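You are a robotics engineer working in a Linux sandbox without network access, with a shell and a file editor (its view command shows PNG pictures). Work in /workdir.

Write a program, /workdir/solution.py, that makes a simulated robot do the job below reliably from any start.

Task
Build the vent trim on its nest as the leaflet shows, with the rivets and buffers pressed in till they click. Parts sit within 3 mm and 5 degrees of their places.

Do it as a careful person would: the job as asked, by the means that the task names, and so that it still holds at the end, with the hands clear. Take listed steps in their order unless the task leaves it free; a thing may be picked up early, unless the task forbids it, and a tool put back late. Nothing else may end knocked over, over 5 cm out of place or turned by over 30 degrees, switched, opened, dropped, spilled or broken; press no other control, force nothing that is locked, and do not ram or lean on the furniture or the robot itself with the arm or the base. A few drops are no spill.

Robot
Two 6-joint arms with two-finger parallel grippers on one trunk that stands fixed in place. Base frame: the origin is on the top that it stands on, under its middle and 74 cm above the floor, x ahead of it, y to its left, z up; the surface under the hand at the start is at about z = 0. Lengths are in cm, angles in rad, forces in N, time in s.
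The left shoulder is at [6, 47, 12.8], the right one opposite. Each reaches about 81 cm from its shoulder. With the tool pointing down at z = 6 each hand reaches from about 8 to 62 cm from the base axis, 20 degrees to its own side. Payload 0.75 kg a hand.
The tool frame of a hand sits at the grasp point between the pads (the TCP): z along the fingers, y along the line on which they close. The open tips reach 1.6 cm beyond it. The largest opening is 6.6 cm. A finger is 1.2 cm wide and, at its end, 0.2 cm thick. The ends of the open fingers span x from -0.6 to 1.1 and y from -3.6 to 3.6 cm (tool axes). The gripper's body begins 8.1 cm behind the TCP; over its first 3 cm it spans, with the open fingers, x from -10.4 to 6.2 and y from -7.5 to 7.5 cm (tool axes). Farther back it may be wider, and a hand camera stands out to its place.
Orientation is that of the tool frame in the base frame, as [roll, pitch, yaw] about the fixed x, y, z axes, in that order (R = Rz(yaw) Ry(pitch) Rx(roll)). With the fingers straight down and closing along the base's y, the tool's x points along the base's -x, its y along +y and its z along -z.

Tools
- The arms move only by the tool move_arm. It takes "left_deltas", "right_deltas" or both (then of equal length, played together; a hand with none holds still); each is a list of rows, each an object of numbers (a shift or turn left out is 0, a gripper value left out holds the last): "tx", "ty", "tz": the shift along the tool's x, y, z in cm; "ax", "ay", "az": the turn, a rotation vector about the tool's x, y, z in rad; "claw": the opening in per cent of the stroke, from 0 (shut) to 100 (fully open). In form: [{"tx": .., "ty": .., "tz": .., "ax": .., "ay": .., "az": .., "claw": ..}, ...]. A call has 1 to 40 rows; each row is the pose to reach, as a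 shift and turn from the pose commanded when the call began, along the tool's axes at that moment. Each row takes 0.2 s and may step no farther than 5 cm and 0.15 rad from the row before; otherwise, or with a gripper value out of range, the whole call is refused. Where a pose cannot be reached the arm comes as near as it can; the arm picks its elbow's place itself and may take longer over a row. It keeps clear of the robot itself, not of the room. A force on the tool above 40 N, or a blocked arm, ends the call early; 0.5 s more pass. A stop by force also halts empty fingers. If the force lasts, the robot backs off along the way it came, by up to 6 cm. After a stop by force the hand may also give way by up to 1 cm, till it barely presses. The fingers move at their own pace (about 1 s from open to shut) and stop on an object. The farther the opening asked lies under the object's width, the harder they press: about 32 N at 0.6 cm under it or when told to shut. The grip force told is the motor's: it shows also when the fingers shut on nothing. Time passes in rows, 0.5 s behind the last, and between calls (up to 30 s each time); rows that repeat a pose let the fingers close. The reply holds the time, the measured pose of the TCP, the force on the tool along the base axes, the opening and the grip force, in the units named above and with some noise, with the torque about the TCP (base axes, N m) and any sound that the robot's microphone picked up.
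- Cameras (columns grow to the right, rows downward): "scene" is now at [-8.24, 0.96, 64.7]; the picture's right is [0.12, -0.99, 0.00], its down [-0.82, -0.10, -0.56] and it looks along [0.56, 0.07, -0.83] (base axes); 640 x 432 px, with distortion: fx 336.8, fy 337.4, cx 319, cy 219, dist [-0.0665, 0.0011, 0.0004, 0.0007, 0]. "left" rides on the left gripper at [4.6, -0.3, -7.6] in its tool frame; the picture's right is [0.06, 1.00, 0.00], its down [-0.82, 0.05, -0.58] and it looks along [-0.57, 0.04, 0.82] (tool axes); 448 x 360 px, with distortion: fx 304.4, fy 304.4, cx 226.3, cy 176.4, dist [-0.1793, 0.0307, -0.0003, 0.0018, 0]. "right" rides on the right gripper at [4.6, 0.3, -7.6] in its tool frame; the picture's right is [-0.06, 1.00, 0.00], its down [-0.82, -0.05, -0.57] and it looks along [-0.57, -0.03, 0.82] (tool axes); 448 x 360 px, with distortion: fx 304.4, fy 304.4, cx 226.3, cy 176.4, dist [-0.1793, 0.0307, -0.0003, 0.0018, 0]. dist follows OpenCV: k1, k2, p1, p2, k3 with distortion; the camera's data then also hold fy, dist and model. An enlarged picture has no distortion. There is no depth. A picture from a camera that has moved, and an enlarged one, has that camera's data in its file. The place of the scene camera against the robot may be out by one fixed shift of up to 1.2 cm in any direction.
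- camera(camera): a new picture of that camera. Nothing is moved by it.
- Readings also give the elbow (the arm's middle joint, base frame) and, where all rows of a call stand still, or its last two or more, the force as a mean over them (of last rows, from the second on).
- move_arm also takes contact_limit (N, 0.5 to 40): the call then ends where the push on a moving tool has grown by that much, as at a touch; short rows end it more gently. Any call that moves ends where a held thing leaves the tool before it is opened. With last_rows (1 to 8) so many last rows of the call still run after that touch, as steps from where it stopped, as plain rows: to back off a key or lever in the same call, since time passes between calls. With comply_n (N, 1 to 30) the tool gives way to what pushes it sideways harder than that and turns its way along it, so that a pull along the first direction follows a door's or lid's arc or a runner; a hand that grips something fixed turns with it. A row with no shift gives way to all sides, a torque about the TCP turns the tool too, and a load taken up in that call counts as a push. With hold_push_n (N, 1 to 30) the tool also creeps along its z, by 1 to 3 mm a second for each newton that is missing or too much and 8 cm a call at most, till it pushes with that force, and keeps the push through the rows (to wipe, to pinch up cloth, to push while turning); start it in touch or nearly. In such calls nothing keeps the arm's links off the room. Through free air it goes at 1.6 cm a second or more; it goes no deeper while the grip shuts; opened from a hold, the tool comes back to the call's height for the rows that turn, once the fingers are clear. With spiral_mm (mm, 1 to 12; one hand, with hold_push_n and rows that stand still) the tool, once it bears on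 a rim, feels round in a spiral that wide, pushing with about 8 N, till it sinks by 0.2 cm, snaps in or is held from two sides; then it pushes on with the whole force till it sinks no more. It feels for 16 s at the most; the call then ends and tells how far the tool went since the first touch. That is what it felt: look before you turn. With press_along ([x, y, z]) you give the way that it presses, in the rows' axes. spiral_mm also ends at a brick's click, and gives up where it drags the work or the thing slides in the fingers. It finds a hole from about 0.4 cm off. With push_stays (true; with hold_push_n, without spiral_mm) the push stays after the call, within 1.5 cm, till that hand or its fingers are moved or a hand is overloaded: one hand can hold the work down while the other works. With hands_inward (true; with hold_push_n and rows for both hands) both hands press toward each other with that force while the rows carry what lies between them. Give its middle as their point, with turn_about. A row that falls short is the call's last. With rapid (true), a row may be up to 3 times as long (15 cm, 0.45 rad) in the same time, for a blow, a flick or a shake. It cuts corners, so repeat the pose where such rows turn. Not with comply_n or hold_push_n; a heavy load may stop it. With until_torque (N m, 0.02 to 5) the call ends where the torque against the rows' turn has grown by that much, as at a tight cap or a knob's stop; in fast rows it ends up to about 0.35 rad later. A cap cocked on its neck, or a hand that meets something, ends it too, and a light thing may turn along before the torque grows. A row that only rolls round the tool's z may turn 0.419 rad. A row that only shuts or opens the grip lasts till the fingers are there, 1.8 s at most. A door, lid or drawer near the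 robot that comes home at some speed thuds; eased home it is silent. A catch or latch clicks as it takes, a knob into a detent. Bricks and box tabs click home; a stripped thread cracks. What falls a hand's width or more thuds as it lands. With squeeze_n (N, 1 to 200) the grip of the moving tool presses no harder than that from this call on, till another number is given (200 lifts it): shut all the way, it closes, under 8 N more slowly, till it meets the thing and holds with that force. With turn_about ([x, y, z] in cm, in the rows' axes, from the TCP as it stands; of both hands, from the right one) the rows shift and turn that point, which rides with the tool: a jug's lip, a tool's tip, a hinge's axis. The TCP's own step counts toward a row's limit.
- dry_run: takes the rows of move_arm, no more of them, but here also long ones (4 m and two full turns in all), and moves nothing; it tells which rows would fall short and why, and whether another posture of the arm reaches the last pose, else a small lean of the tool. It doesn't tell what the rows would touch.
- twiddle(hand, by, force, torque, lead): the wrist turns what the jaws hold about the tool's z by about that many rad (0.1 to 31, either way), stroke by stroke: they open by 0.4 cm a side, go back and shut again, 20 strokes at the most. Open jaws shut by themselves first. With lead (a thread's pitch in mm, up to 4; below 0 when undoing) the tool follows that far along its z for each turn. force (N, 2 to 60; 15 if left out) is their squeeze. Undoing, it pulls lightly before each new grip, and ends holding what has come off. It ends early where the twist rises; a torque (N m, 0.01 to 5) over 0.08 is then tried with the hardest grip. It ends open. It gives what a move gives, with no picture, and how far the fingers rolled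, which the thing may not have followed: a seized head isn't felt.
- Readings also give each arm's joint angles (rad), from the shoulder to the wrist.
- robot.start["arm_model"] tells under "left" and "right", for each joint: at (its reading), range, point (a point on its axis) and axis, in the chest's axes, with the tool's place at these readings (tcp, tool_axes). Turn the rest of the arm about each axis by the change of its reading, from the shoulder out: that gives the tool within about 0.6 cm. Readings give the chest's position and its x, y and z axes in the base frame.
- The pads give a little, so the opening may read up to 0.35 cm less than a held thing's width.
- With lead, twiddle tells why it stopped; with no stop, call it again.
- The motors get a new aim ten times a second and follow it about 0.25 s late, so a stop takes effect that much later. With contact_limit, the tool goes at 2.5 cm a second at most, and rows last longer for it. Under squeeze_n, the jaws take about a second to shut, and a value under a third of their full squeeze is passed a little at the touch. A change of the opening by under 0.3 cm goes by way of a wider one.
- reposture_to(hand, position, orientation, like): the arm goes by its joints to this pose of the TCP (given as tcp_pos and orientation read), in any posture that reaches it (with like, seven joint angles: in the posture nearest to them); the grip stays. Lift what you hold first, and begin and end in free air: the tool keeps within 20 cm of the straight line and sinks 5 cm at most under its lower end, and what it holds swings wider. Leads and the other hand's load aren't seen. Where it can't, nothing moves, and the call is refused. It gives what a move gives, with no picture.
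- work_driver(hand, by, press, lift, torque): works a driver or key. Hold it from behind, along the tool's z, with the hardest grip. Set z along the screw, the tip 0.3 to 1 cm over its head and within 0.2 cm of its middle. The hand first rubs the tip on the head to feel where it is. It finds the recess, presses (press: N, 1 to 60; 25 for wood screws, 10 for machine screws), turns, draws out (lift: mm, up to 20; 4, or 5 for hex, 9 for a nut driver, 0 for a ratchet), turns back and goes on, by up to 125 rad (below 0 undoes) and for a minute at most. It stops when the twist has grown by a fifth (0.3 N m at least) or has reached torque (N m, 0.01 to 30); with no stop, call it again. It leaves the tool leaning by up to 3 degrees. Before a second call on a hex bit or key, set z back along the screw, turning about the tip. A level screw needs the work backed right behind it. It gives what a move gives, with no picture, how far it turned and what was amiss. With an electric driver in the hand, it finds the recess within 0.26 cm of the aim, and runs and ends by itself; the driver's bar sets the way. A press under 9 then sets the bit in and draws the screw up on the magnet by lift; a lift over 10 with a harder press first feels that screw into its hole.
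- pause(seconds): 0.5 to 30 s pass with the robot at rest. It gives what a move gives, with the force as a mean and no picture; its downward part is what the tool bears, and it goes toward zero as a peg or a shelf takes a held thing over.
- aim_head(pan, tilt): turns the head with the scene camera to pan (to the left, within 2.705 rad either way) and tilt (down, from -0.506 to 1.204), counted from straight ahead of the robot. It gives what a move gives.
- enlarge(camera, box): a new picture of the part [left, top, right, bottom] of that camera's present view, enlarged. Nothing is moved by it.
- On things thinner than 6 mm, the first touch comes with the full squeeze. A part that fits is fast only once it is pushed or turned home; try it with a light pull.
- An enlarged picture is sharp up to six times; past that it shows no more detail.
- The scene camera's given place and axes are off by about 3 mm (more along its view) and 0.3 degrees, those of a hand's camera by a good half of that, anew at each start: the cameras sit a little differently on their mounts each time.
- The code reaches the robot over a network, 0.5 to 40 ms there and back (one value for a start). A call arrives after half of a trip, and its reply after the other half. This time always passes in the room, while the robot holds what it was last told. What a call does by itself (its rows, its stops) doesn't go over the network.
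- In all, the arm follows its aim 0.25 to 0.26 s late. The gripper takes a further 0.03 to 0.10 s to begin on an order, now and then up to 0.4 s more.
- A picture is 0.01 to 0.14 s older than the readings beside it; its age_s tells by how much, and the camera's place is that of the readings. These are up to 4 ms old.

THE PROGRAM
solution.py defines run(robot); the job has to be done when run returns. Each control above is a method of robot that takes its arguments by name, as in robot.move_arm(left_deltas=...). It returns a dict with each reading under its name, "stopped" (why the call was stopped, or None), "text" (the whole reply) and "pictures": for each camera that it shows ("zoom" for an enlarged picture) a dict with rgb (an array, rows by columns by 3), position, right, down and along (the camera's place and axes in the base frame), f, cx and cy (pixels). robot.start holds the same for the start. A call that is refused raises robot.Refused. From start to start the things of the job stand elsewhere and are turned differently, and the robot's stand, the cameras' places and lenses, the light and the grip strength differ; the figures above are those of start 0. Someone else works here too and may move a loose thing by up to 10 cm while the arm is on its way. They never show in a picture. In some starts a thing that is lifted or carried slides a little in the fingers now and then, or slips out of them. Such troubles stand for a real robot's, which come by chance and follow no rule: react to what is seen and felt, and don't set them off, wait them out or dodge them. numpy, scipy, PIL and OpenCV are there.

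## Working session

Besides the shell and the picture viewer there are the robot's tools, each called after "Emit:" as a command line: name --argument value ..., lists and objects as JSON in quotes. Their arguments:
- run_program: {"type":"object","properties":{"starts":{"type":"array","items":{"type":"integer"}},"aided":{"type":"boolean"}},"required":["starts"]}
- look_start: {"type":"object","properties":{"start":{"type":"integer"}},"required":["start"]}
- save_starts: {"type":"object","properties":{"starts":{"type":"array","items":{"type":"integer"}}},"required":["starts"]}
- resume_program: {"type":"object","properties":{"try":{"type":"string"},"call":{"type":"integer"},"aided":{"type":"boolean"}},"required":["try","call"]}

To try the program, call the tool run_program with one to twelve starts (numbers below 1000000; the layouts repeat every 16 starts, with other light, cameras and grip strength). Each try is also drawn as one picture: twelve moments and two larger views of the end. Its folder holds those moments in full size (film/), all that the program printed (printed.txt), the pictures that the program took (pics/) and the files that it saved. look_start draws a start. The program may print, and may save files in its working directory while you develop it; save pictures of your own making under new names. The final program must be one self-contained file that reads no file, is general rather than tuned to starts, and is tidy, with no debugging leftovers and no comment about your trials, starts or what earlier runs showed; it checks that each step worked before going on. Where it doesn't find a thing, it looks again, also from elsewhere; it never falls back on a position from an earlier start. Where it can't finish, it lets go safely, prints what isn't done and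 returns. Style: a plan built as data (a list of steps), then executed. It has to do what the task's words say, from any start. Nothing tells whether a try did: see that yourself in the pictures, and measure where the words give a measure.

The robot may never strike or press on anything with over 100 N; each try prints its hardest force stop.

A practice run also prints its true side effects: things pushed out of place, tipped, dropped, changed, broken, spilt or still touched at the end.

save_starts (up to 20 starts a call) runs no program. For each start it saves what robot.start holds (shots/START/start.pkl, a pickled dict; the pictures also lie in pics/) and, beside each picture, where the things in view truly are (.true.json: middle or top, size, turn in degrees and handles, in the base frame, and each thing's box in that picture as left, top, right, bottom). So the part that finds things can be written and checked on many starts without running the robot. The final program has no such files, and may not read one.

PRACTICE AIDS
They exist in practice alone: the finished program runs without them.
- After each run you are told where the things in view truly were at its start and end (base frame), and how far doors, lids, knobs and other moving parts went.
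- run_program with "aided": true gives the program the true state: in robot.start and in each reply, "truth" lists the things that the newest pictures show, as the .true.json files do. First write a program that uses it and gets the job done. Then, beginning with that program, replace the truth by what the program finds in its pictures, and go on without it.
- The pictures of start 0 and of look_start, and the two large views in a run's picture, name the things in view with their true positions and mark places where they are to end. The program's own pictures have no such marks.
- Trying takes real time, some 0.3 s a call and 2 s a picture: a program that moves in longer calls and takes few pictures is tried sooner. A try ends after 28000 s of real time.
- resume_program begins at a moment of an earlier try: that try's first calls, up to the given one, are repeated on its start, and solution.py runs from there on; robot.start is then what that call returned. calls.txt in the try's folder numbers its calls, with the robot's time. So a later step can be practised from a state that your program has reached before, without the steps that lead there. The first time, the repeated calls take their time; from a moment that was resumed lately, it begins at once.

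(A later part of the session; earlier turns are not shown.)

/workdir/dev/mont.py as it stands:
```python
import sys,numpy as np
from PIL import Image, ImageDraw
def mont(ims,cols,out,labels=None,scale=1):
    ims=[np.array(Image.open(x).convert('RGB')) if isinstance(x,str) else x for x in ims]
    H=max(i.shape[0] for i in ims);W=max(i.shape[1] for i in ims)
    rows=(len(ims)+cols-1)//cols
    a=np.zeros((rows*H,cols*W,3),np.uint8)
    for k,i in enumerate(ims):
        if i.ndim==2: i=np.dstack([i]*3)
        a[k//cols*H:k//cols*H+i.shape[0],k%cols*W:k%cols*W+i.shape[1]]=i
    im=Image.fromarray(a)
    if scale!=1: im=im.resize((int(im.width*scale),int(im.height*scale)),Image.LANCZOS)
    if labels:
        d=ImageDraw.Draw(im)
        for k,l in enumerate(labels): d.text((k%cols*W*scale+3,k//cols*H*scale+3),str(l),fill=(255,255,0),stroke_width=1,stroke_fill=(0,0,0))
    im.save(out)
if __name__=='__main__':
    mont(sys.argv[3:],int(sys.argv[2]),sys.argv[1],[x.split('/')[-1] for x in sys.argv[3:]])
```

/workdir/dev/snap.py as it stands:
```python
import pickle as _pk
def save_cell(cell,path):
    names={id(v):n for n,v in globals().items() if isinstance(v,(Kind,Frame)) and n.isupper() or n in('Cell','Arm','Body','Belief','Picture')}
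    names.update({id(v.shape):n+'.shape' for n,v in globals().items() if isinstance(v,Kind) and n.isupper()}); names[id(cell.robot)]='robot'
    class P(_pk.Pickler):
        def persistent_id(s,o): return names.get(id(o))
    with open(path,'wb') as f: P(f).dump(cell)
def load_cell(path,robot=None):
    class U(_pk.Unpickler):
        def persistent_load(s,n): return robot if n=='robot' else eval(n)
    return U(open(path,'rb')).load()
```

```bash
cd /workdir/dev/src; cat i_survey.py; cat ../debug.py ../inject.py
```

```text
# ------------------------------------------------------------------ finding things

FOUND = 0.57                                        # the support asked of a thing that is seen anew
MOST_WIDE_SEARCHES = 60
LEAST_PATCH = 1.2                                   # the length of stray edges that is worth a look

Patch = namedtuple("Patch", "points weight")


def trusted(cell, bodies):
    return [body for body in bodies if cell.doubt(body.centre()) < 2]


def missing(cell, kinds):
    return [kind for kind in kinds if len(trusted(cell, cell.known(kind))) < kind.count]


def coloured(view, kind, pose):
    """Whether a part shows its tint, as far as can be seen. Studs are also about as bright as the bench."""
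    points = view.visible(apply(pose, kind.swatch))
    if len(points) < 5 or not kind.round and unit(between(pose, view.pose())[:3, 3])[Z] < 0.4:
        return True
    pixels = view.pixels(points)
    around = pixels.mean(0) + np.ptp(pixels, axis=0).max() * unit(pixels - pixels.mean(0))
    own, backdrop = sample(view.picture.smooth, np.array([pixels, around]))
    red, green, blue = np.median(own, 0)
    tint = "plain" if blue > 0.5 * red else "yellow" if green > 0.5 * red else "red"
    return tint == kind.tint and (not kind.round or np.percentile(own[:, 0], 80) > 0.7 * np.median(backdrop[:, 0]))


def plausible(cell, views, kind, pose):
    """Whether a thing can lie so: inside no other, and either at rest on the bench or touching another."""
    points = apply(pose, kind.shape.cloud[::1 + len(kind.shape.cloud) // 300])
    near = [(body.shape, apply(np.linalg.inv(body.pose()), points)) for body in cell.bodies]
    near = [(shape, local) for shape, local in near if ((local > shape.low - 1) & (local < shape.high + 1)).all(1).any()]
    if points[:, Z].min() < -0.6 or any(shape.inside(local).mean() > 0.15 for shape, local in near):
        return False
    at_rest = any(length(pose[Z, 2:] - rest[Z, 2:]) < 0.3 for rest in kind.rests)
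    return ((at_rest or any(cdist(local[::3], shape.cloud).min() < 0.4 for shape, local in near))
            and (not kind.tint or any(coloured(view, kind, pose) for view in views)))


def adopt(cell, views, guesses, least=FOUND):
    """Takes the best of some guesses (kind, pose) as a new body, if the views bear it out."""
    body, before, options = cell.spare, cell.remember(), []
    for kind, pose in guesses:
        for leeway, handicap in ((RESTING, 0.0), (ASKEW, 0.06)):
            body.set(kind, pose)
            support, seen, _ = cell.judge(views, body, leeway)
            if support - handicap > least and seen > 2 * length(kind.shape.corners).max():
                if kind is LEAFLET or plausible(cell, views, kind, body.pose()):
                    options.append(((support - handicap - 0.4) * np.sqrt(seen), kind, pose, leeway))
            cell.recall(before)
            if not 0.4 < support < WELL_SEEN or kind is LEAFLET:
                break
    if not options:
        return None
    _, kind, pose, leeway = max(options, key=lambda option: option[0])
    body.set(kind, pose)
    cell.judge(views, body, leeway)
    cell.bodies.append(body)
    cell.spare = Body(cell.belief)
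    return body


def find_large(cell, kind, level=0.0):
    """Searches the whole bench for a large thing, and looks closely at the likeliest places."""
    view = cell.look("scene")
    for _, pose in sweep(view.picture, view.pose(), kind, np.eye(4), np.array([34.0, 0, level]), (38, 66), 6):
        close = cell.look("scene", apply(pose, kind.shape.corners), 2.5)
        if adopt(cell, [close], guesses_in(close, [kind], pose[:3, 3], 2.5)):
            return


def find_leaflet(cell):
    """The leaflet stands somewhere behind the nest and faces it."""
    view, nest = cell.look("scene"), cell.known(NEST)[0].pose()
    poses = []
    for x, y, yaw in product((-5, 0, 5), (14, 18, 22), (-0.1, 0.1)):
        cell.spare.set(LEAFLET, nest @ shift(x, y) @ turn(Z, yaw))
        cell.spare.loosen([2.0, 1.5, 0.01, 0.01, 0.01, 2.5])
        poses.append(cell.spare.pose() @ from_twist(cell.fit(view, cell.spare)[0].twist))
    adopt(cell, [view], [(LEAFLET, pose) for pose in poses], SEEN)


def stray_edges(view, level):
    """Rows of (x, y, z, length) for the edges on a level that no known thing explains."""
    strength, camera = length(view.picture.edge_map), view.pose()
    rows, columns = np.nonzero((strength > 0.3) & view.bare(level))
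    points = view.picture.on_level(camera, np.c_[columns, rows], level + 0.6)
    distance = length(points - camera[:3, 3])
    return np.c_[points, strength[rows, columns] * distance / view.picture.focal[0]][distance < 2.3 * camera[Z, 3]]


def clusters(marks):
    """Groups weighted points that lie close together, the strongest group first."""
    if not len(marks):
        return []
    cells = tuple(((marks[:, :2] - marks[:, :2].min(0)) / 0.25).astype(int).T)
    grid = np.zeros(np.max(cells, 1) + 1, bool)
    grid[cells] = True
    labels = ndimage.label(ndimage.binary_dilation(grid), np.ones((3, 3)))[0][cells]
    groups = [marks[labels == label] for label in np.flatnonzero(np.bincount(labels, marks[:, 3]) > LEAST_PATCH)]
    return sorted((Patch(group[:, :3], group[:, 3].sum()) for group in groups), key=lambda patch: -patch.weight)


def guesses_in(view, kinds, centre, reach, mask=True, fallen=False):
    """The likeliest kinds and poses of a part within reach of a centre."""
    guesses = []
    for kind in kinds:
        found = [option for rest in kind.usual + fallen * kind.unusual
                 for option in sweep(view.picture, view.pose(), kind, rest, centre, reach, 2, mask)]
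        best = sorted(found, key=lambda option: -option[0])[:4 + 2 * fallen]
        guesses += [(kind, pose) for score, pose in best if score > max(0.25 - 0.1 * fallen, 0.7 * best[0][0])]
    return guesses


def triangulated(cell, views, kind, pose):
    """Gives a guess from the first view the height and tilt at which it suits the others too."""
    body, before = cell.spare, cell.remember()
    for leeway in (FALLEN, ASKEW):
        body.set(kind, pose)
        body.loosen(leeway)
        for view in views:
            cell.fit(view, body)[1]()
        pose = body.pose()
        cell.recall(before)
    return kind, pose


def identify(cell, camera, kinds, patch, level, fallen):
    """Looks closely at a patch and adopts the parts that lie in it."""
    view = cell.look(camera, patch.points, 2.0)
    pixels = view.pixels(patch.points).clip(0, view.picture.size - 1).astype(int)
    for _ in range(6):
        bare = view.bare(level)
        left = patch.points[bare[pixels[:, 1], pixels[:, 0]], :2]
        if len(left) * patch.weight < LEAST_PATCH * len(patch.points) / 2:
            return
        centre, extent = np.r_[(left.min(0) + left.max(0)) / 2, level], np.ptp(left, axis=0)
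        fitting = [kind for kind in kinds if length(kind.shape.high - kind.shape.low) < 2 * length(extent) + 1]
        guesses = guesses_in(view, fitting, centre, extent / 2 + 0.8, bare, fallen and kinds is RODS)
        if not adopt(cell, [view], guesses, SEEN if kinds is STUDS else FOUND):
            return


def make_out(cell, views, kind, pose, centre, reach):
    """Adopts a part that some views show at a pose or, lying any way, within reach of a centre."""
    masks = [view.unexplained() for view in views]
    guesses = [(kind, pose)]
    for view, mask in zip(views, masks):
        guesses += guesses_in(view, [kind], centre, reach, mask)
    if not adopt(cell, views, guesses, 0.7):
        for order, mask in zip((views, views[::-1]), masks):
            guesses += [triangulated(cell, order, *guess)
                        for guess in [(kind, pose), *guesses_in(order[0], [kind], centre, reach, mask, True)]]
        adopt(cell, views, guesses)


def inspect(cell, kind, pose, reach, level):
    """Looks from two sides for a part near a pose, and tells anew how it lies."""
    radius, centre = length(kind.shape.corners).max(), np.r_[pose[:2, 3], level]
    arm = face(cell, centre + 0.8 * UP, 12 + 1.3 * (reach + radius))
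    for body in cell.loose(kind):
        if length(between(pose, body.pose())[:3, 3]) < 1:
            cell.bodies.remove(body)
    ring = np.c_[disc(*centre[:2], reach + radius - 1), np.full(32, level + 0.8)]
    views = [cell.look(camera, ring) for camera in (arm.side, "scene") if len(cell.outlook(camera).visible(ring))]
    make_out(cell, views, kind, pose, centre, reach)


def scan(cell, camera, kinds, level=0.0, fallen=False):
    """Searches all that a camera sees for missing parts. Studs and fallen parts then get a second view."""
    tiles, old = 3 if camera == "scene" else 2, list(cell.bodies)
    views = [cell.enlarge(camera, (np.array(tile) + 0.5) / tiles * cell.lenses[camera].size, 1.04 / tiles)
             for tile in product(range(tiles), repeat=2)]
    for patch in clusters(np.concatenate([stray_edges(view, level) for view in views]))[:30]:
        if missing(cell, kinds):
            identify(cell, camera, kinds, patch, level, fallen)
    for body in sorted(cell.bodies, key=lambda body: heading(body.centre() - SHOULDER["right"])):
        if (fallen or body.kind.round) and body in cell.bodies and body not in old:
            with suppress(Trouble):
                inspect(cell, body.kind, body.pose(), 2.0, level)
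            if all(length(other.centre() - body.centre()) > 3 for other in cell.known(body.kind)):
                cell.failures += [body.centre()] * 2


def overview(cell, kind):
    """Searches with the scene camera, once the arms are out of its way and what is gone is forgotten."""
    for arm in cell.arms.values():
        park(arm)
    for body in [body for kind in (HOLDER, *FRAMES, *RODS, *STUDS) for body in cell.loose(kind)]:
        if (cell.track(body, ["scene"], RESTING) or 1) < 0.4:
            cell.bodies.remove(body)
    for level in (0.0, NEST_TOP):
        if missing(cell, [kind]):
            for large in missing(cell, (HOLDER, *FRAMES)):
                find_large(cell, large, level)
            for kinds in (RODS, STUDS):
                if missing(cell, kinds):
                    scan(cell, "scene", kinds, level, fallen=True)


def comb(cell, kind, point):
    """Searches around a point with a hand's camera."""
    if kind in FRAMES:
        return inspect(cell, kind, shift(*point), 9.0, 0.0)
    scan(cell, face(cell, point, 28).side, STUDS if kind.round else RODS, fallen=True)


def searches(cell, kind, leads):
    """Ever wider searches for a kind of part, beginning at some poses where one may be."""
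    nest = cell.known(NEST)[0].pose()
    for reach, pose in product((4.0, 9.0), leads):
        yield partial(inspect, cell, kind, pose, reach, NEST_TOP * (length(between(nest, pose)[:2, 3]) < 17))
    yield partial(overview, cell, kind)
    origin = (leads + [nest])[0][:3, 3]
    bench = sorted(np.array(list(product(range(10, 71, 15), range(-60, 61, 20), [0.5]))),
                   key=lambda point: length(point - origin))
    work = sorted(nest @ shift(*mirrored((10, 4), (10, -4), (3.5, 4), (3.5, -4)).T, 2.5),
                  key=lambda pose: length(pose[:3, 3] - origin))
    combs = [partial(comb, cell, kind, point) for point in bench]
    for search in combs[:2] + [partial(inspect, cell, kind, pose, 4.5, NEST_TOP) for pose in work] + combs[2:]:
        if not cell.loose(kind) and cell.wide_searches < MOST_WIDE_SEARCHES:
            cell.wide_searches += 1
            yield search


def seek(cell, kind):
    """The loose parts of a kind, which are searched for if one was just lost or none can be trusted."""
    wanted, leads = 1, [body.pose() for body in cell.loose(kind)]
    if kind in cell.last_seen:
        wanted, leads = len(trusted(cell, cell.loose(kind))) + 1, [cell.last_seen.pop(kind)]
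    for search in searches(cell, kind, leads):
        if len(trusted(cell, cell.loose(kind))) >= wanted:
            break
        with suppress(Trouble):
            search()
    if not cell.loose(kind):
        raise Trouble(f"no {kind.name} is to be found")
    return cell.loose(kind)


def calibrate_fingers(cell, view):
    """The open fingers show how the camera sits on the hand."""
    pose, slope = cell.belief.relate(view, view.arm)
    spread = cell.belief.spread(slope) + 9 * JITTER
    fit = fit_shape(view.picture, finger_shape(STROKE, sections=2), pose, spread, None)
    if fit.support > SEEN:
        cell.belief.update(slope, spread, fit)


def study(cell, view, marks):
    """Fits the marks to a hand's picture, the clearest first; returns how well each was borne out."""
    cell.belief.fade(view.arm.flex, 0.0, FLEX)
    calibrate_fingers(cell, view)
    near = [body for body in marks if length(between(view.pose(), body.pose())[:3, 3]) < 45]
    sights = {body: len(cell.in_sight(view.camera, body)) / (3 if body.kind is NEST else 1) for body in near}
    return [cell.observe(view, body).support for body in sorted(near, key=sights.get, reverse=True) if sights[body] > 60]


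def calibrate(cell, arm):
    """Looks at the large things from widely different postures, which shows the arm's errors."""
    marks = [body for body in cell.bodies if body.kind is not LEAFLET and not body.kind.round]
    spots = [apply(body.pose(), [x, 0, 0])[0] for body in marks if body.kind in FIXTURES + FRAMES
             for x in ((-11, 11) if body.kind is NEST else (0,))]
    tips = np.concatenate([viewpoints(arm, spot, 23) for spot in spots])
    joints, visited = arm.joints_at(tips) * [1.5, 1, 1, 1, 1, 0.4], [arm.joints * [1.5, 1, 1, 1, 1, 0.4]]
    chosen = []
    for _ in range(7):
        chosen.append(cdist(joints, visited).min(1).argmax())
        visited.append(joints[chosen[-1]])
    pictures = []
    for tip in sorted(tips[chosen], key=lambda tip: arm.joints_at(tip)[5]):
        with suppress(Trouble):
            travel(arm, tip, STROKE)
            pictures.append(cell.look(arm.side).picture)
    joints, before, outcomes = arm.joints, cell.remember(), []
    for first in range(len(pictures)):              # a false match in the first picture would spoil the rest
        cell.recall(before)
        supports = [support for picture in pictures[first:] + pictures[:first]
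                    for support in study(cell, cell.view(arm.side, picture), marks)]
        outcomes.append((np.mean(supports), cell.remember()))
        best = sorted(support for support, _ in outcomes)[-2:]
        if len(best) == 2 and best[0] > max(0.68, best[1] - 0.02):
            break
    cell.recall(max(outcomes, key=lambda outcome: outcome[0], default=(0, before))[1])
    cell.belief.fade(arm.flex, 0.0, FLEX)
    arm.joints = joints


def survey(cell):
    find_large(cell, NEST)
    if missing(cell, [NEST]):
        raise Trouble("the nest is not to be seen")
    cell.fitted += cell.known(NEST)
    for arm in cell.arms.values():
        park(arm)
    cell.track(cell.known(NEST)[0], ["scene"])
    find_leaflet(cell)
    for kind in (HOLDER, *FRAMES):
        find_large(cell, kind)
    scan(cell, "scene", RODS)
    for arm in cell.arms.values():
        calibrate(cell, arm)
        park(arm)
    scan(cell, "scene", STUDS)
# ---- development logging (not part of the final program)
import pickle as _pk, time as _t, os as _os, traceback as _tb
np.set_printoptions(precision=2, suppress=True, linewidth=220)
cv2.setNumThreads(1)
try:
    import ctypes as _ct
        for _n in ('scipy_openblas_set_num_threads64_','scipy_openblas_set_num_threads','openblas_set_num_threads'):
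            try: getattr(_ct.CDLL(_l),_n)(1)
            except Exception: pass
except Exception: pass
_out=open('out.txt','w',buffering=1); _T0=_t.time(); _os.makedirs('ov',exist_ok=True)
_S=dict(call=0,clock=0,truth={},moves=[],fits=[],n=0,wait=0)
_CAP=3600
def LOG(*a): print('[%d %.0f/%.0f]'%(_S['call'],_S['clock'],_t.time()-_T0),*a,file=_out)
class _Robot:
    def __init__(s,r): s._r=r; s.start=r.start; s.Refused=r.Refused
    def __getattr__(s,n):
        f=getattr(s._r,n)
        def g(**k):
            if _t.time()-_T0>_CAP or _S['call']>1800: raise SystemError('cap')
            drop=n=='move_arm' and _S.pop('drop',None)
            if drop:
                rows=k[drop[0].side+'_deltas']; i=int(drop[1]*len(rows)); rows[i]['claw']=100*(drop[0].width+1.5)/6.6; del rows[i+3:]; LOG('INJECT',drop[0].held.kind.name,'%.2f'%drop[1])
            _S['call']+=1; t=_t.time(); r=f(**k); r=dict(r,stopped='injected drop') if drop else r; _S['wait']+=_t.time()-t; _S['clock']=r.get('clock',_S['clock'])
            if 'truth' in r: _S['truth']=r['truth']
            for p in r.get('pictures',{}).values(): p['call']=_S['call']
            if 'left_tcp_pos' in r:
                _S['last']=r
                extra=[l for l in r['text'].split('\n') if l and not l.startswith(('clock','left_','right_','chest','head pan','left joints allow','right joints allow','truth'))]
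                if extra: LOG('   TEXT',' | '.join(extra)[:400])
            return r
        return g
def _wrap(owner,name):
    def deco(f):
        old=owner[name] if isinstance(owner,dict) else getattr(owner,name)
        new=lambda *a,**k: f(old,*a,**k)
        if isinstance(owner,dict): owner[name]=new
        else: setattr(owner,name,new)
    return deco
@_wrap(Picture,'__init__')
def _(old,s,d): old(s,d); s.call=d.get('call',0); s.data={k:v for k,v in d.items() if k!='rgb'}
def _desc(T): return '%s tilt %.1f yaw %.1f'%(T[:3,3],np.degrees(tilt_of(T)),np.degrees(heading(T[:3,2] if tilt_of(T)>.3 else T[:3,0])))
def _truth(body):
    c=apply(body.pose(),(body.shape.low+body.shape.high)/2)[0]
    ts=[t for t in _S['truth'] if t['name'].endswith(body.kind.name)]
    if not ts: return ''
    t=min(ts,key=lambda t:length(c-t['centre'])); return '| err %s tilt %s'%(c-t['centre'],t['tilt'])
@_wrap(Cell,'fit')
def _(old,s,view,body):
    if body is s.spare: return old(s,view,body)
    fit,accept=old(s,view,body); cam=view.pose(); T=between(cam,body.pose()); kind=body.kind
    def save(tag):
        hid=lambda p:view.hidden(apply(cam,p),body); im=(255*(view.picture.rgb/255)**.6).astype('u1')
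        for P,col in ((T,(255,0,255)),(T@from_twist(fit.twist),(0,255,0))):
            c=Contour(view.picture,kind.shape,P,hid); u=np.rint(c.pixels).astype(int); im[u[:,1],u[:,0]]=col
        cv2.putText(im,'%d %s %s %.2f %s'%(view.picture.call,view.camera,kind.name,fit.support,tag),(3,im.shape[0]-6),0,.5,(255,255,0),1)
        cv2.imwrite('ov/%04d_%s_%s%s.jpg'%(view.picture.call,view.camera,kind.name.split()[-1],tag),im[...,::-1],[1,92])
    _S['lastfit']=save
    def acc():
        save(''); before=body.pose(); accept()
        _S['fits'].append(dict(call=view.picture.call,cam=view.camera,data=view.picture.data,kind=kind.name,T=T,fit=tuple(fit),W=body.pose(),C=view.pose(),arms={h:(a.pose(),a.width) for h,a in s.arms.items()},others=[(b.kind.name,b.pose()) for b in s.bodies if b is not body]))
        LOG('   see %s %s%d sup %.2f seen %.0f chi %.1f'%(view.camera[0],kind.name,body.index[0]//6-8,fit.support,fit.seen,fit.surprise),'d',before[:3,:3]@fit.twist[:3],_desc(body.pose()),_truth(body))
    return fit,acc
@_wrap(Cell,'observe')
def _(old,s,view,body,*a,**k):
    fit=old(s,view,body,*a,**k)
    if fit.support<=SEEN and fit.seen and body is not s.spare: _S['lastfit']('_MISS'); LOG('   MISS',view.camera,body.kind.name,'sup %.2f seen %.0f'%(fit.support,fit.seen),_truth(body))
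    return fit
@_wrap(Cell,'examine')
def _(old,s,views,body,*a):
    r=old(s,views,body,*a); LOG('  examined %s %.2f'%(body.kind.name,r),_desc(body.pose()),_truth(body)); return r
@_wrap(Arm,'synchronise')
def _(old,s):
    t,c,g=s.tip(),_S['clock'],s.sag; old(s); LOG('   sync',s.side[0],'moved',s.tip()[:3,3]-t[:3,3],'%.1fs'%(_S['clock']-c),'sag',(g*1e3).round())
@_wrap(Arm,'follow')
def _(old,s,tips,*a,**k):
    q0=s.joints
    try: old(s,tips,*a,**k)
    finally:
        _S['moves'].append(dict(call=_S['call'],side=s.side,q0=q0,q=s.joints,want=s.joints_at(tips[-1]),cmd=s.command,friction=s.friction,sag=s.sag,a=a,k=k,held=s.held and s.held.kind.name))
        LOG('  move',s.side[0],len(tips),'to',tips[-1][:3,3],'lean %.0f'%np.degrees(lean_of(tips[-1])),'miss',s.tip()[:3,3]-tips[-1][:3,3],'%.1f mrad'%(1e3*length(to_twist(between(s.tip(),tips[-1]))[3:])),'F',np.array(_S['last'][s.side+'_contact_force']),'w',s.width)
@_wrap(Arm,'grip')
def _(old,s,*a,**k): old(s,*a,**k); LOG('  grip',s.side[0],a,'w',s.width,'F',_S['last'][s.side+'_grip_force'])
@_wrap(Trouble,'__init__')
def _(old,s,*a): old(s,*a); LOG('TROUBLE',*a)
@_wrap(globals(),'identify')
def _(old,cell,camera,kinds,patch,*a):
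    n=len(cell.bodies); old(cell,camera,kinds,patch,*a)
    LOG('  patch',patch.points.mean(0)[:2],'w %.1f'%patch.weight,[b.kind.name for b in cell.bodies[n:]])
for _n in ('pick','put_down','seat_part','press','recover','lay_aside','release','calibrate','park','inspect','overview','comb','scan'):
    @_wrap(globals(),_n)
    def _(old,*a,_n=_n,**k):
        if _n!='park': LOG('==',_n)
        return old(*a,**k)
@_wrap(Cell,'judge')
def _(old,*a): _S['verdict']=old(*a); return _S['verdict']
@_wrap(globals(),'adopt')
def _(old,cell,views,*a):
    b=old(cell,views,*a)
    if b:
        LOG('  ADOPT',b.kind.name,[v.camera[0] for v in views],'%.2f'%_S['verdict'].support,_desc(b.pose()),_truth(b))
        for v in views:
            im=(255*(v.picture.rgb/255)**.6).astype('u1'); u=np.rint(Contour(v.picture,b.shape,between(v.pose(),b.pose())).pixels).astype(int); im[u[:,1],u[:,0]]=(0,255,0)
            cv2.imwrite('ov/%04d_%s_%s_new.jpg'%(v.picture.call,v.camera,b.kind.name.split()[-1]),im[...,::-1],[1,92])
    return b
@_wrap(globals(),'make_out')
def _(old,cell,views,*a):
    _os.makedirs('mo',exist_ok=True); cell.dump=([(v.camera,dict(v.picture.data,rgb=v.picture.rgb.astype('u1'))) for v in views],a,_S['truth']); save_cell(cell,'mo/%d.pkl'%_S['call']); del cell.dump
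    n=len(cell.bodies); old(cell,views,*a); LOG('  MAKE_OUT',a[0].name,a[2],a[3],'found' if len(cell.bodies)>n else 'NOTHING')
@_wrap(globals(),'misfit')
def _(old,b,s):
    r=old(b,s)
    if r[0]<2: LOG('  misfit %s %.2f %.2f'%(b.kind.name,*r))
    return r
@_wrap(globals(),'plan_move')
def _(old,*a):
    m=old(*a); g=m.body.pose()@m.grasp
    LOG('== plan %s cost %.1f %s w %.1f lean %.0f at'%(m.body.kind.name,m.cost,m.arm.side,m.width,np.degrees(lean_of(g))),_desc(m.body.pose()),'' if m.spot is None else 'VIA '+_desc(m.spot)); return m
@_wrap(globals(),'advance')
def _(old,cell,step):
    LOG('=====',step.what); _os.makedirs('snap',exist_ok=True); save_cell(cell,'snap/%d.pkl'%_S['call']); return old(cell,step)
@_wrap(globals(),'run')
def _(old,robot):
    try: old(_Robot(robot))
    except BaseException: LOG(_tb.format_exc()); print("CRASH",_tb.format_exc()[-400:])
    finally: LOG('END wait %.0f'%_S['wait']); _pk.dump({k:_S[k] for k in ('moves','fits')},open('dbg.pkl','wb'))

_START=int(_os.getcwd().split('start')[-1]); _RNG=np.random.default_rng(_START); _CAP=3300; MOST_WIDE_SEARCHES=0; ATTEMPTS=8
_DROPS=[{CARRIER:2,LONG_VANE:2,RIM:3,BAR:2},{LONG_VANE:3,SHORT_VANE:4,BAR:3},{RIVET:7,BUFFER:3},{SHORT_VANE:2,RIM:1,RIVET:5,BUFFER:2}][_START%4]
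@_wrap(globals(),'carry')
def _(old,cell,arm,poses):
    k=arm.held.kind
    if _DROPS.get(k,0) and _S.get('row',0)<2 and _RNG.random()<(.6 if k is RIVET else .9):
        _DROPS[k]-=1; _S['row']=_S.get('row',0)+1; _S['drop']=(arm,_RNG.uniform(.55,.97) if _RNG.random()<.65 else _RNG.uniform(.1,.55))
    try: return old(cell,arm,poses)
    finally: _S.pop('drop',None)
@_wrap(globals(),'carry_out')
def _(old,cell,step):
    _S['row']=_S['none']=0
    try: ok=old(cell,step)
    except LookupError: LOG(_tb.format_exc()[-300:]); ok=False
    if not ok: LOG('STEP FAILED',step.what); recover(cell)
    return ok or step.kind is not CARRIER
@_wrap(globals(),'seek')
def _(old,*a):
    try: return old(*a)
    except Trouble: raise LookupError('give up')
print=lambda *a,_p=print,**k: _p(*a,**k) if k or 'CRASH' in a else None
```

```bash
cd /workdir/runs; awk -F'[][ ]' '$2>=290 && $2<=311' 022_start81/out.txt | grep -v ' see ' | cut -c1-200 | head -50; cat ../dev/show.py; ls 022_start81/pics | awk -F_ '$1>=290 && $1<=315' | tr '\n' ' '
```

```text
[290 538/866]   ADOPT long vane ['l', 's'] 0.75 [31.83 23.68  0.75] tilt 90.1 yaw -121.1 | err [0.05 0.45 0.05] tilt 90
[290 538/866]   MAKE_OUT long vane [32.1  24.35  0.  ] 4.0 found
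[290 538/876] == plan long vane cost 3.8 left w 1.5 lean -0 at [31.83 23.68  0.75] tilt 90.1 yaw -121.1 VIA [32.19 24.34  0.91] tilt 38.0 yaw -120.0
[290 538/876] == pick
[291 553/881]    sync l moved [ 0.05 -0.03  0.08] 15.3s sag [-0. -1.  0. -0. -1.  0.]
[292 554/881]   grip l (np.float64(2.88),) w 2.9 F 0.0
[293 560/884]   move l 24 to [31.45 23.05  3.91] lean -0 miss [ 0.16 -0.04  0.15] 3.8 mrad F [ 0.2 -0.1 -0.7] w 2.9
[294 560/885]   examined long vane 0.82 [31.84 23.69  0.75] tilt 90.1 yaw -121.1 | err [0.05 0.45 0.05] tilt 90
[295 562/885]   move l 4 to [31.45 23.05  2.21] lean -0 miss [-0.01 -0.01  0.09] 1.1 mrad F [ 0.6 -0.3 -1.1] w 2.21
[296 562/886]   examined long vane 0.68 [31.84 23.68  0.75] tilt 90.1 yaw -121.1 | err [0.05 0.45 0.05] tilt 90
[297 564/887]   move l 4 to [31.45 23.05  0.41] lean -0 miss [0.04 0.02 0.03] 2.8 mrad F [ 0.9 -1.  -0.6] w 2.21
[298 564/888]   examined long vane 0.82 [31.84 23.69  0.75] tilt 90.1 yaw -121.1 | err [0.05 0.45 0.05] tilt 90
[299 566/888]   grip l (0.0,) w 1.39 F 32.8
[300 568/890]   move l 6 to [31.51 23.08  3.95] lean -0 miss [-0.    0.07  0.09] 2.8 mrad F [0.1 0.8 0.6] w 1.39
[301 568/891]   examined long vane 0.76 [31.88 23.82  4.34] tilt 90.4 yaw -121.2 | err [-0.    0.39  0.03] tilt 90
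[301 568/891] == put_down
[302 569/891]    sync l moved [-0.01 -0.02  0.02] 1.0s sag [-0.  1.  1.  0. -2. -1.]
[303 572/893]   move l 10 to [31.87 23.72  4.8 ] lean 0 miss [0.19 0.12 0.17] 5.4 mrad F [ 0.7 -1.   0.1] w 1.39
[304 572/894]   examined long vane 0.73 [32.36 24.43  4.59] tilt 38.1 yaw -120.4 | err [0.03 0.34 0.08] tilt 38
[305 575/896]   move l 9 to [31.88 23.72  1.34] lean -0 miss [0.06 0.03 0.05] 5.7 mrad F [-1.4 -0.3 -1. ] w 1.39
[305 575/896] == release
[306 576/897]   grip l (2.19,) w 2.18 F 0.1
[307 578/898]   move l 7 to [32.75 25.12  2.62] lean -0 miss [0.17 0.05 0.15] 6.3 mrad F [-0.6  0.8 -0.8] w 2.18
[308 580/899]   move l 6 to [32.91 25.16  6.27] lean -1 miss [0.03 0.04 0.04] 3.1 mrad F [-0.4 -0.7 -1.2] w 2.18
[311 580/901]    MISS scene long vane sup 0.30 seen 43 | err [0.08 0.42 0.04] tilt 90
[311 580/901]    MISS right long vane sup 0.49 seen 42 | err [0.08 0.42 0.04] tilt 90
[311 580/902]    MISS scene long vane sup 0.18 seen 42 | err [0.06 0.92 0.46] tilt 90
[311 580/902]    MISS right long vane sup 0.45 seen 42 | err [0.06 0.92 0.46] tilt 90
[311 580/902]    MISS scene long vane sup 0.26 seen 43 | err [0.23 1.31 1.08] tilt 90
[311 580/903]    MISS right long vane sup 0.45 seen 42 | err [0.23 1.31 1.08] tilt 90
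[311 580/903]   examined long vane 0.43 [31.48 23.12  0.  ] tilt 0.0 yaw -120.6 | err [0.08 0.42 0.04] tilt 90
[311 580/903] TROUBLE the long vane is not where it should be
[311 580/903] == recover
[311 580/903] ===== long vane in a middle pocket
[311 580/903] == inspect
# show.py run cols scale calls...   (raw pictures; prefix o for overlays)
from lib import *
run,cols,sc=sys.argv[1],int(sys.argv[2]),float(sys.argv[3]); ims=[];L=[]
for c in sys.argv[4:]:
    if c[0]=='o':
        for f in sorted(glob.glob('/workdir/runs/%s/ov/%04d_*'%(run,int(c[1:])))): ims.append(f); L.append(c)
    else: ims.append(gam(rawpic(run,int(c)))); L.append(c)
mont(ims,cols,'/tmp/a.png',L,sc)
292_left.json 292_left.png 300_zoom.json 300_zoom.png 301_zoom.json 301_zoom.png 306_zoom.json 306_zoom.png 308_zoom.json 308_zoom.png 310_left.json 310_left.png 313_left.json 313_left.png 
```

```bash
cd /workdir/dev; cat lib.py; python3 show.py 022_start81 3 1 298 301 304 309 310 311
```

```text
import sys,glob,pickle,time,json
sys.path.insert(0,'/workdir/dev')
for _f in sorted(glob.glob('/workdir/dev/src/*.py')): exec(compile(open(_f).read(),_f,'exec'))
from mont import mont
np.set_printoptions(precision=3,suppress=True,linewidth=200)
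def draw(pic,cons,k=1,g=.7):
    im=(255*(pic.rgb/255)**g).astype('u1'); im=cv2.resize(im,None,fx=k,fy=k,interpolation=cv2.INTER_CUBIC)
    for c,col in cons:
        for (u,v),w in zip((c.pixels+.5)*k-.5,c.weight):
            u,v=int(round(u)),int(round(v))
            im[v:v+1+(k>1),u:u+1+(k>1)]=col if w==1 else (0,200,255)
    return im
def log(run): return pickle.load(open('/workdir/runs/%s/log.pkl'%run,'rb'))
def read_pose(r,h):
    a=r[h+'_orientation']; return shift(*r[h+'_tcp_pos'])@turn(Z,a[2])@turn(Y,a[1])@turn(X,a[0])
KINDS={k.name:k for k in (NEST,LEAFLET,HOLDER,CARRIER,RIM,BAR,LONG_VANE,SHORT_VANE,RIVET,BUFFER)}
@lru_cache(64)
def picfiles(run):
    d='/workdir/runs/%s/'%run; calls=[int(l.split()[0]) for l in open(d+'calls.txt') if l.split()[-1] in('camera','enlarge')]
    fs=sorted((f for f in glob.glob(d+'pics/*.png') if not f.split('/')[-1].startswith('000_')),key=lambda f:int(f.split('/')[-1].split('_')[0]))
    return dict(zip(calls,fs))
def rawpic(run,call): return cv2.imread(picfiles(run)[call])[...,::-1]
def fits(run): return pickle.load(open('/workdir/runs/%s/dbg.pkl'%run,'rb'))['fits']
def gam(im,g=.6): return (255*(im/255)**g).astype('u1')
class _NS: pass
def fake_hidden(f):
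    cell=_NS(); cell.bodies=[]; cell.arms={}
    for n,P in f['others']:
        b=_NS(); b.shape=KINDS[n].shape; b.kind=KINDS[n]; b.pose=lambda P=P:P; cell.bodies.append(b)
    for h,(P,w) in f['arms'].items():
        a=Arm.__new__(Arm); a.side=h; a.pose=lambda P=P:P; a.width=w; a.joints=np.nan_to_num(joints_for(h,P)); cell.arms[h]=a
    v=View.__new__(View); v.cell=cell; v.arm=cell.arms.get(f['cam']); v.pose=lambda:f['C']
    return lambda p:v.hidden(apply(f['C'],p))
def observations(runs,names,sig=(.1,.1,.1,.02,.02,.02)):
    O=[]
    for r in runs:
        for f in fits(r):
            if f['kind'] in names:
                O.append(dict(pic=Picture(dict(f['data'],rgb=rawpic(r,f['call']))),pose=between(f['C'],f['W']),S=np.diag(np.square(sig)),hidden=fake_hidden(f),arg=f['kind'],f=f,run=r))
    return O
exec(open('/workdir/dev/snap.py').read())
```

View /tmp/a.png

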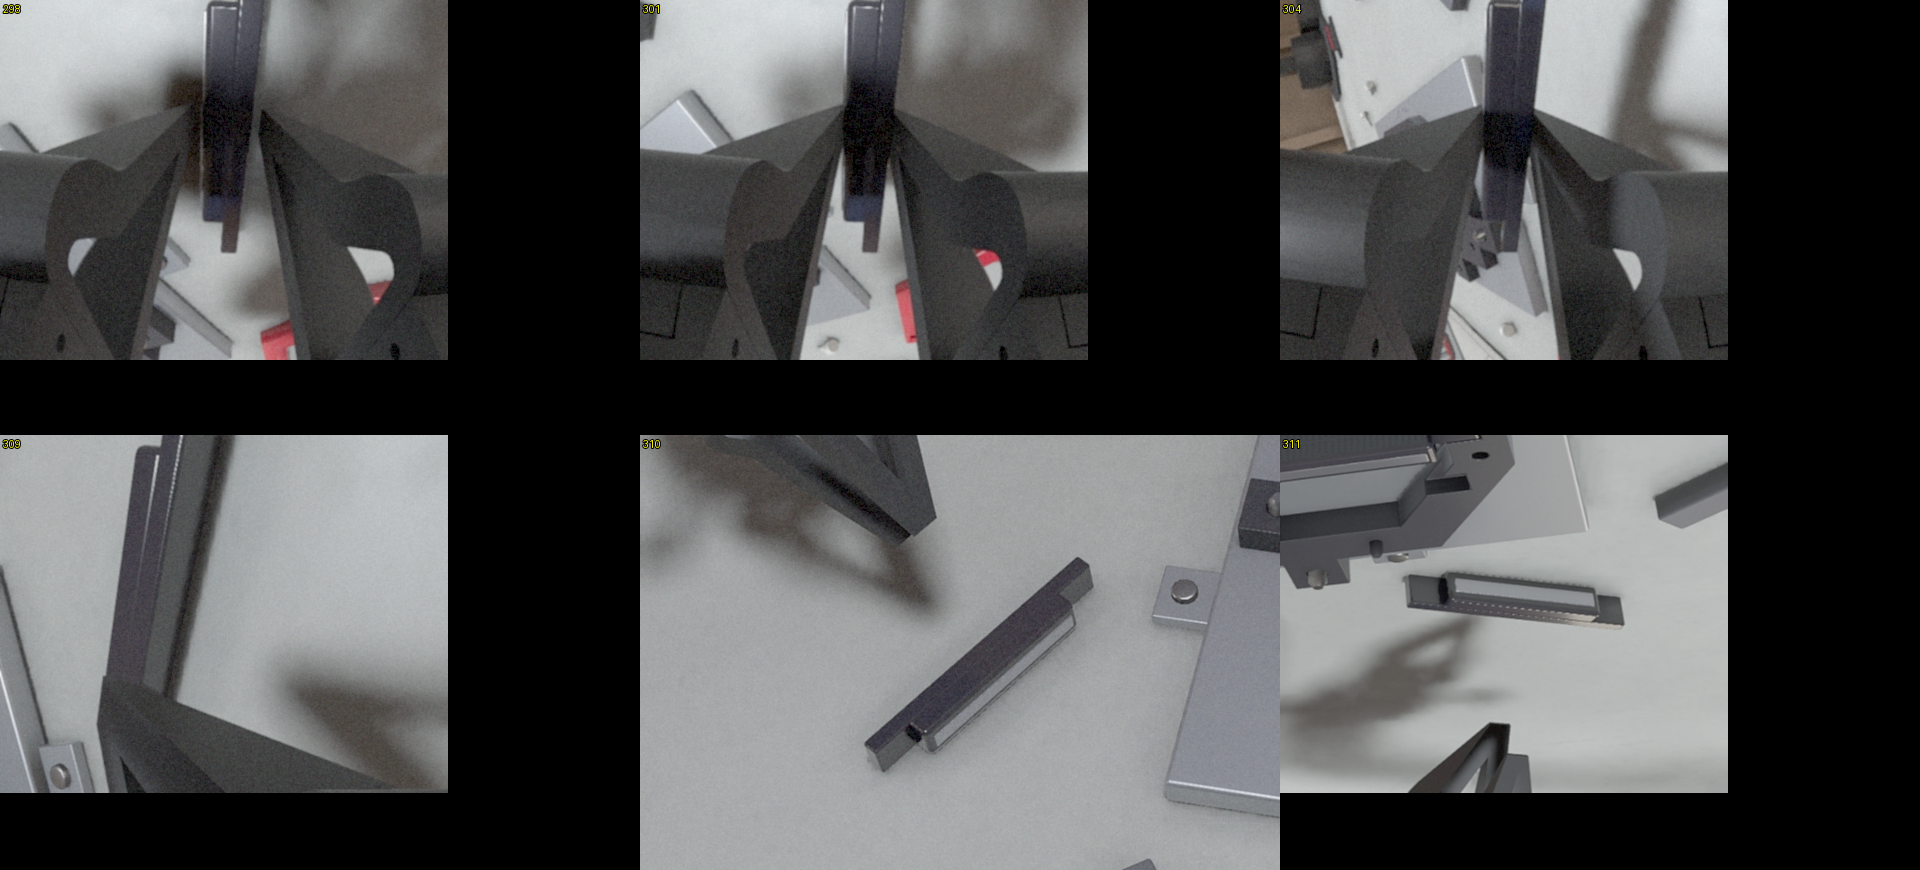

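```bash
cd /workdir/runs; for s in 80 84; do echo "=== $s"; grep -E 'INJECT|MAKE_OUT|ADOPT|TROUBLE|STEP FAILED|== plan' 022_start$s/out.txt | awk -F'[][ ]' '$2>130' | grep -v 'vane' | cut -c1-150 | head -60; done
```

```text
=== 80
[141 267/537] INJECT carrier 0.57
[143 273/541] TROUBLE injected drop
[148 278/560]   MAKE_OUT carrier [34.81 17.05  1.2 ] 4.0 NOTHING
[152 292/584]   ADOPT carrier ['l', 's'] 0.58 [32.7  23.59  0.61] tilt 4.2 yaw -18.5 | err [-0.9   0.35 -0.09] tilt 4
[152 292/584]   MAKE_OUT carrier [34.81 17.05  1.2 ] 9.0 found
[152 292/584] == plan carrier cost 0.8 left w 2.3 lean -6 at [32.7  23.59  0.61] tilt 4.2 yaw -18.5 
[165 319/604] INJECT carrier 0.64
[167 322/606] TROUBLE injected drop
[174 333/644]   ADOPT carrier ['r', 's'] 0.69 [36.18  7.23  2.29] tilt 6.8 yaw -70.9 | err [-0.79  0.35 -0.01] tilt 7
[174 333/645]   MAKE_OUT carrier [36.53  1.47  1.2 ] 4.0 found
[174 333/645] == plan carrier cost 0.6 left w 2.3 lean -2 at [36.18  7.23  2.29] tilt 6.8 yaw -70.9 
[225 409/712] TROUBLE injected drop
[245 445/763] TROUBLE injected drop
[554 992/1559] == plan rim cost 0.9 left w 1.6 lean 0 at [54.72 39.88 -0.  ] tilt 0.0 yaw 116.8 
[568 1017/1576] INJECT rim 0.81
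[570 1024/1581] TROUBLE injected drop
[575 1029/1602]   ADOPT rim ['l', 's'] 0.74 [39.39  8.98  1.86] tilt 18.4 yaw 40.0 | err [-0.78  0.38 -0.03] tilt 18
[575 1029/1602]   MAKE_OUT rim [35.73  2.9   1.2 ] 4.0 found
[575 1029/1602] == plan rim cost 1.3 left w 1.6 lean 5 at [39.39  8.98  1.86] tilt 18.4 yaw 40.0 
[590 1056/1621] INJECT rim 0.79
[592 1060/1624] TROUBLE injected drop
[599 1071/1664]   MAKE_OUT rim [35.14  1.51  1.2 ] 4.0 NOTHING
[603 1084/1684]   MAKE_OUT rim [35.14  1.51  1.2 ] 9.0 NOTHING
[643 1123/1788] TROUBLE no rim is to be found
[643 1123/1788] STEP FAILED rim on the carrier
[643 1123/1788] == plan closing bar cost 0.9 left w 1.6 lean 10 at [15.91 15.19 -0.  ] tilt 0.0 yaw 92.1 
[660 1155/1805] INJECT closing bar 0.16
[662 1157/1808] TROUBLE injected drop
[667 1165/1828]   MAKE_OUT closing bar [24.1  10.82  1.2 ] 4.0 NOTHING
[671 1177/1860]   ADOPT closing bar ['l', 's'] 0.85 [17.52 14.19  0.01] tilt 0.8 yaw 96.1 | err [-0.68  0.19 -0.06] tilt 0
[671 1177/1860]   MAKE_OUT closing bar [24.1  10.82  1.2 ] 9.0 found
[671 1177/1860] == plan closing bar cost 0.9 left w 1.6 lean 9 at [17.52 14.19  0.01] tilt 0.8 yaw 96.1 
[684 1211/1888] INJECT closing bar 0.58
[686 1214/1892] TROUBLE injected drop
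[693 1227/1935]   MAKE_OUT closing bar [38.75  2.47  1.2 ] 4.0 NOTHING
[697 1244/1964]   MAKE_OUT closing bar [38.75  2.47  1.2 ] 9.0 NOTHING
[726 1262/2020]   ADOPT closing bar ['s'] 0.64 [51.41 11.76 -0.16] tilt 2.7 yaw 12.5 | err [18.54  6.25 -4.13] tilt 8
[730 1288/2061]   MAKE_OUT closing bar [51.41 11.76  0.  ] 2.0 NOTHING
[755 1288/2110] TROUBLE no closing bar is to be found
[755 1288/2110] STEP FAILED closing bar on the carrier
[755 1288/2111] == plan rivet cost 0.7 right w 1.4 lean 17 at [ 23.92 -18.53   0.68] tilt 77.3 yaw 90.2 
[786 1358/2181] == plan rivet cost 0.5 right w 1.4 lean -10 at [40.06 -9.23  3.6 ] tilt 17.5 yaw -31.4 
[834 1417/2294] == plan rivet cost 0.7 right w 1.4 lean 17 at [ 33.14 -18.29   0.69] tilt 77.3 yaw 144.9 
[858 1452/2350] TROUBLE the rivet is not to be seen in the fingers
[867 1465/2367] TROUBLE the rivet is not where it should be
[873 1477/2399]   ADOPT rivet ['l', 's'] 0.69 [22.21 -4.11  0.7 ] tilt 74.4 yaw 14.2 | err [-0.65  0.22  0.02] tilt 77
[873 1477/2399]   MAKE_OUT rivet [23.81 -4.05  1.2 ] 4.0 found
[873 1477/2401] == plan rivet cost 0.7 right w 1.4 lean 10 at [22.21 -4.11  0.7 ] tilt 74.4 yaw 14.2 
[922 1557/2503] == plan rivet cost 0.7 right w 1.4 lean 17 at [ 30.96 -23.73   0.68] tilt 77.3 yaw -44.6 
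[969 1620/2586] == plan rivet cost 0.8 left w 1.4 lean 17 at [22.34  1.63  0.68] tilt 77.4 yaw 3.8 
[974 1631/2595] TROUBLE the rivet is not where it should be
[981 1644/2636]   MAKE_OUT rivet [22.35 -2.41  1.2 ] 4.0 NOTHING
[985 1662/2668]   ADOPT rivet ['r', 's'] 0.70 [14.54  4.01  0.6 ] tilt 75.7 yaw 128.7 | err [-0.83  0.18 -0.07] tilt 77
[985 1662/2668]   MAKE_OUT rivet [22.35 -2.41  1.2 ] 9.0 found
[985 1662/2669] == plan rivet cost 0.8 left w 1.4 lean 16 at [14.54  4.01  0.6 ] tilt 75.7 yaw 128.7 
[1045 1752/2819] TROUBLE the rivet sits badly in the fingers
[1046 1754/2821] TROUBLE the rivet sits badly in the fingers
[1047 1755/2823] TROUBLE the rivet sits badly in the fingers
[1048 1756/2825] TROUBLE the rivet sits badly in the fingers
[1049 1756/2826] TROUBLE the rivet sits badly in the fingers
=== 84
[133 240/503]   ADOPT rivet ['r', 's'] 0.70 [ 17.48 -22.4    0.65] tilt 76.2 yaw -80.8 | err [ 0.27 -0.53 -0.01] tilt 77
[133 240/503]   MAKE_OUT rivet [ 17.5  -22.48   0.  ] 2.0 found
[133 240/504] == plan carrier cost 0.8 left w 2.3 lean 10 at [17.26 27.66  0.  ] tilt 0.0 yaw 161.6 
[149 278/530] INJECT carrier 0.44
[151 281/532] TROUBLE injected drop
[158 293/556]   ADOPT carrier ['r', 's'] 0.69 [25.15 17.14  0.82] tilt 6.4 yaw -148.0 | err [ 0.3  -0.47  0.02] tilt 6
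[158 293/556]   MAKE_OUT carrier [29.45 11.15  1.2 ] 4.0 found
[158 293/556] == plan carrier cost 0.8 left w 2.3 lean 10 at [25.15 17.14  0.82] tilt 6.4 yaw -148.0 
[174 326/578] INJECT carrier 0.86
[176 330/581] TROUBLE injected drop
[183 343/615]   ADOPT carrier ['r', 's'] 0.75 [37.21  0.09  2.67] tilt 11.0 yaw -89.7 | err [ 0.24 -0.51  0.05] tilt 11
[183 343/615]   MAKE_OUT carrier [37.87  0.01  1.2 ] 4.0 found
[183 343/615] == plan carrier cost 0.8 left w 2.3 lean -5 at [37.21  0.09  2.67] tilt 11.0 yaw -89.7 
[236 421/677] TROUBLE injected drop
[329 552/937] TROUBLE injected drop
[504 915/1431] TROUBLE stopped in row 10 (right hand): the held thing left the tool; the commanded pose is now the measured one
[656 1183/1781] == plan rim cost 0.8 left w 1.6 lean -5 at [43.45 44.22 -0.  ] tilt 0.0 yaw 108.4 
[673 1212/1802] INJECT rim 0.70
[675 1218/1807] TROUBLE injected drop
[680 1223/1826]   MAKE_OUT rim [37.54  8.51  1.2 ] 4.0 NOTHING
[684 1236/1846]   MAKE_OUT rim [37.54  8.51  1.2 ] 9.0 NOTHING
[711 1248/1909] TROUBLE no rim is to be found
[711 1248/1909] STEP FAILED rim on the carrier
[711 1248/1909] == plan closing bar cost 0.9 right w 1.6 lean 10 at [18.2  -9.63  0.  ] tilt 0.0 yaw 14.6 
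[723 1280/1926] INJECT closing bar 0.78
[725 1287/1932] TROUBLE injected drop
[732 1300/1957]   ADOPT closing bar ['l', 's'] 0.82 [36.7  -1.11  3.21] tilt 0.5 yaw 36.1 | err [ 0.1  -0.51 -0.05] tilt 0
[732 1300/1957]   MAKE_OUT closing bar [39.73  0.01  1.2 ] 4.0 found
[732 1300/1958] == plan closing bar cost 0.8 left w 1.6 lean -10 at [36.7  -1.11  3.21] tilt 0.5 yaw 36.1 
[747 1331/1984] INJECT closing bar 0.87
[749 1335/1987] TROUBLE injected drop
[754 1340/2017]   ADOPT closing bar ['l', 's'] 0.83 [41.35  0.48  3.43] tilt 6.7 yaw -1.1 | err [ 0.07 -0.48 -0.04] tilt 7
[754 1340/2017]   MAKE_OUT closing bar [41.09  0.5   1.2 ] 4.0 found
[754 1340/2017] == plan closing bar cost 0.9 left w 1.6 lean 14 at [41.35  0.48  3.43] tilt 6.7 yaw -1.1 
[829 1446/2208] TROUBLE the closing bar does not go into its seat
[839 1466/2243] == plan closing bar cost 0.9 left w 1.6 lean 4 at [28.4  19.91  2.04] tilt 14.5 yaw 120.2 
[872 1506/2313] == plan rivet cost 0.7 right w 1.4 lean 17 at [ 34.92 -25.96   0.68] tilt 77.3 yaw 75.1 
[921 1571/2400] == plan rivet cost 0.8 right w 1.4 lean 17 at [ 48.71 -11.21   0.68] tilt 77.3 yaw -88.5 
[964 1632/2477] == plan rivet cost 0.8 right w 1.4 lean 13 at [ 29.23 -21.63   0.68] tilt 77.3 yaw -168.8 
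[1009 1701/2557] == plan rivet cost 1.2 right w 1.4 lean 24 at [ 17.33 -22.42   0.65] tilt 76.2 yaw -81.0 
[1078 1788/2724] TROUBLE the rivet sits badly in the fingers
[1086 1802/2739] TROUBLE the rivet is not where it should be
[1092 1813/2767]   MAKE_OUT rivet [23.96 12.07  0.  ] 4.0 NOTHING
[1096 1830/2791]   MAKE_OUT rivet [23.96 12.07  0.  ] 9.0 NOTHING
[1127 1845/2848]   ADOPT rivet ['s'] 0.53 [25.09 12.4   0.68] tilt 77.4 yaw 175.8 | err [ 1.97 -0.25 -0.87] tilt 0
[1131 1868/2869]   MAKE_OUT rivet [25.09 12.4   0.  ] 2.0 NOTHING
[1136 1868/2884]   ADOPT rim ['s'] 0.61 [38.5  18.76  1.2 ] tilt 0.0 yaw -16.2 | err [ 0.4   0.56 -0.26] tilt 12
[1147 1868/2909] == plan rivet cost 2.3 left w 1.4 lean -15 at [50.24  7.45  0.68] tilt 77.4 yaw -22.0 VIA [40.35 20.61  0.7 ] tilt 90.0 yaw 60.0
[1169 1920/2942] == plan rivet cost 0.7 left w 1.4 lean 13 at [40.3  20.34  0.68] tilt 77.4 yaw 61.2 
[1215 1975/3044] TROUBLE the rivet sits badly in the fingers
[1216 1977/3045] TROUBLE the rivet sits badly in the fingers
[1217 1978/3046] TROUBLE the rivet sits badly in the fingers
[1218 1978/3047] TROUBLE the rivet sits badly in the fingers
[1219 1979/3047] TROUBLE the rivet sits badly in the fingers
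[1219 1979/3047] STEP FAILED rivet in the rim
[1220 1980/3048] TROUBLE the rivet sits badly in the fingers
```

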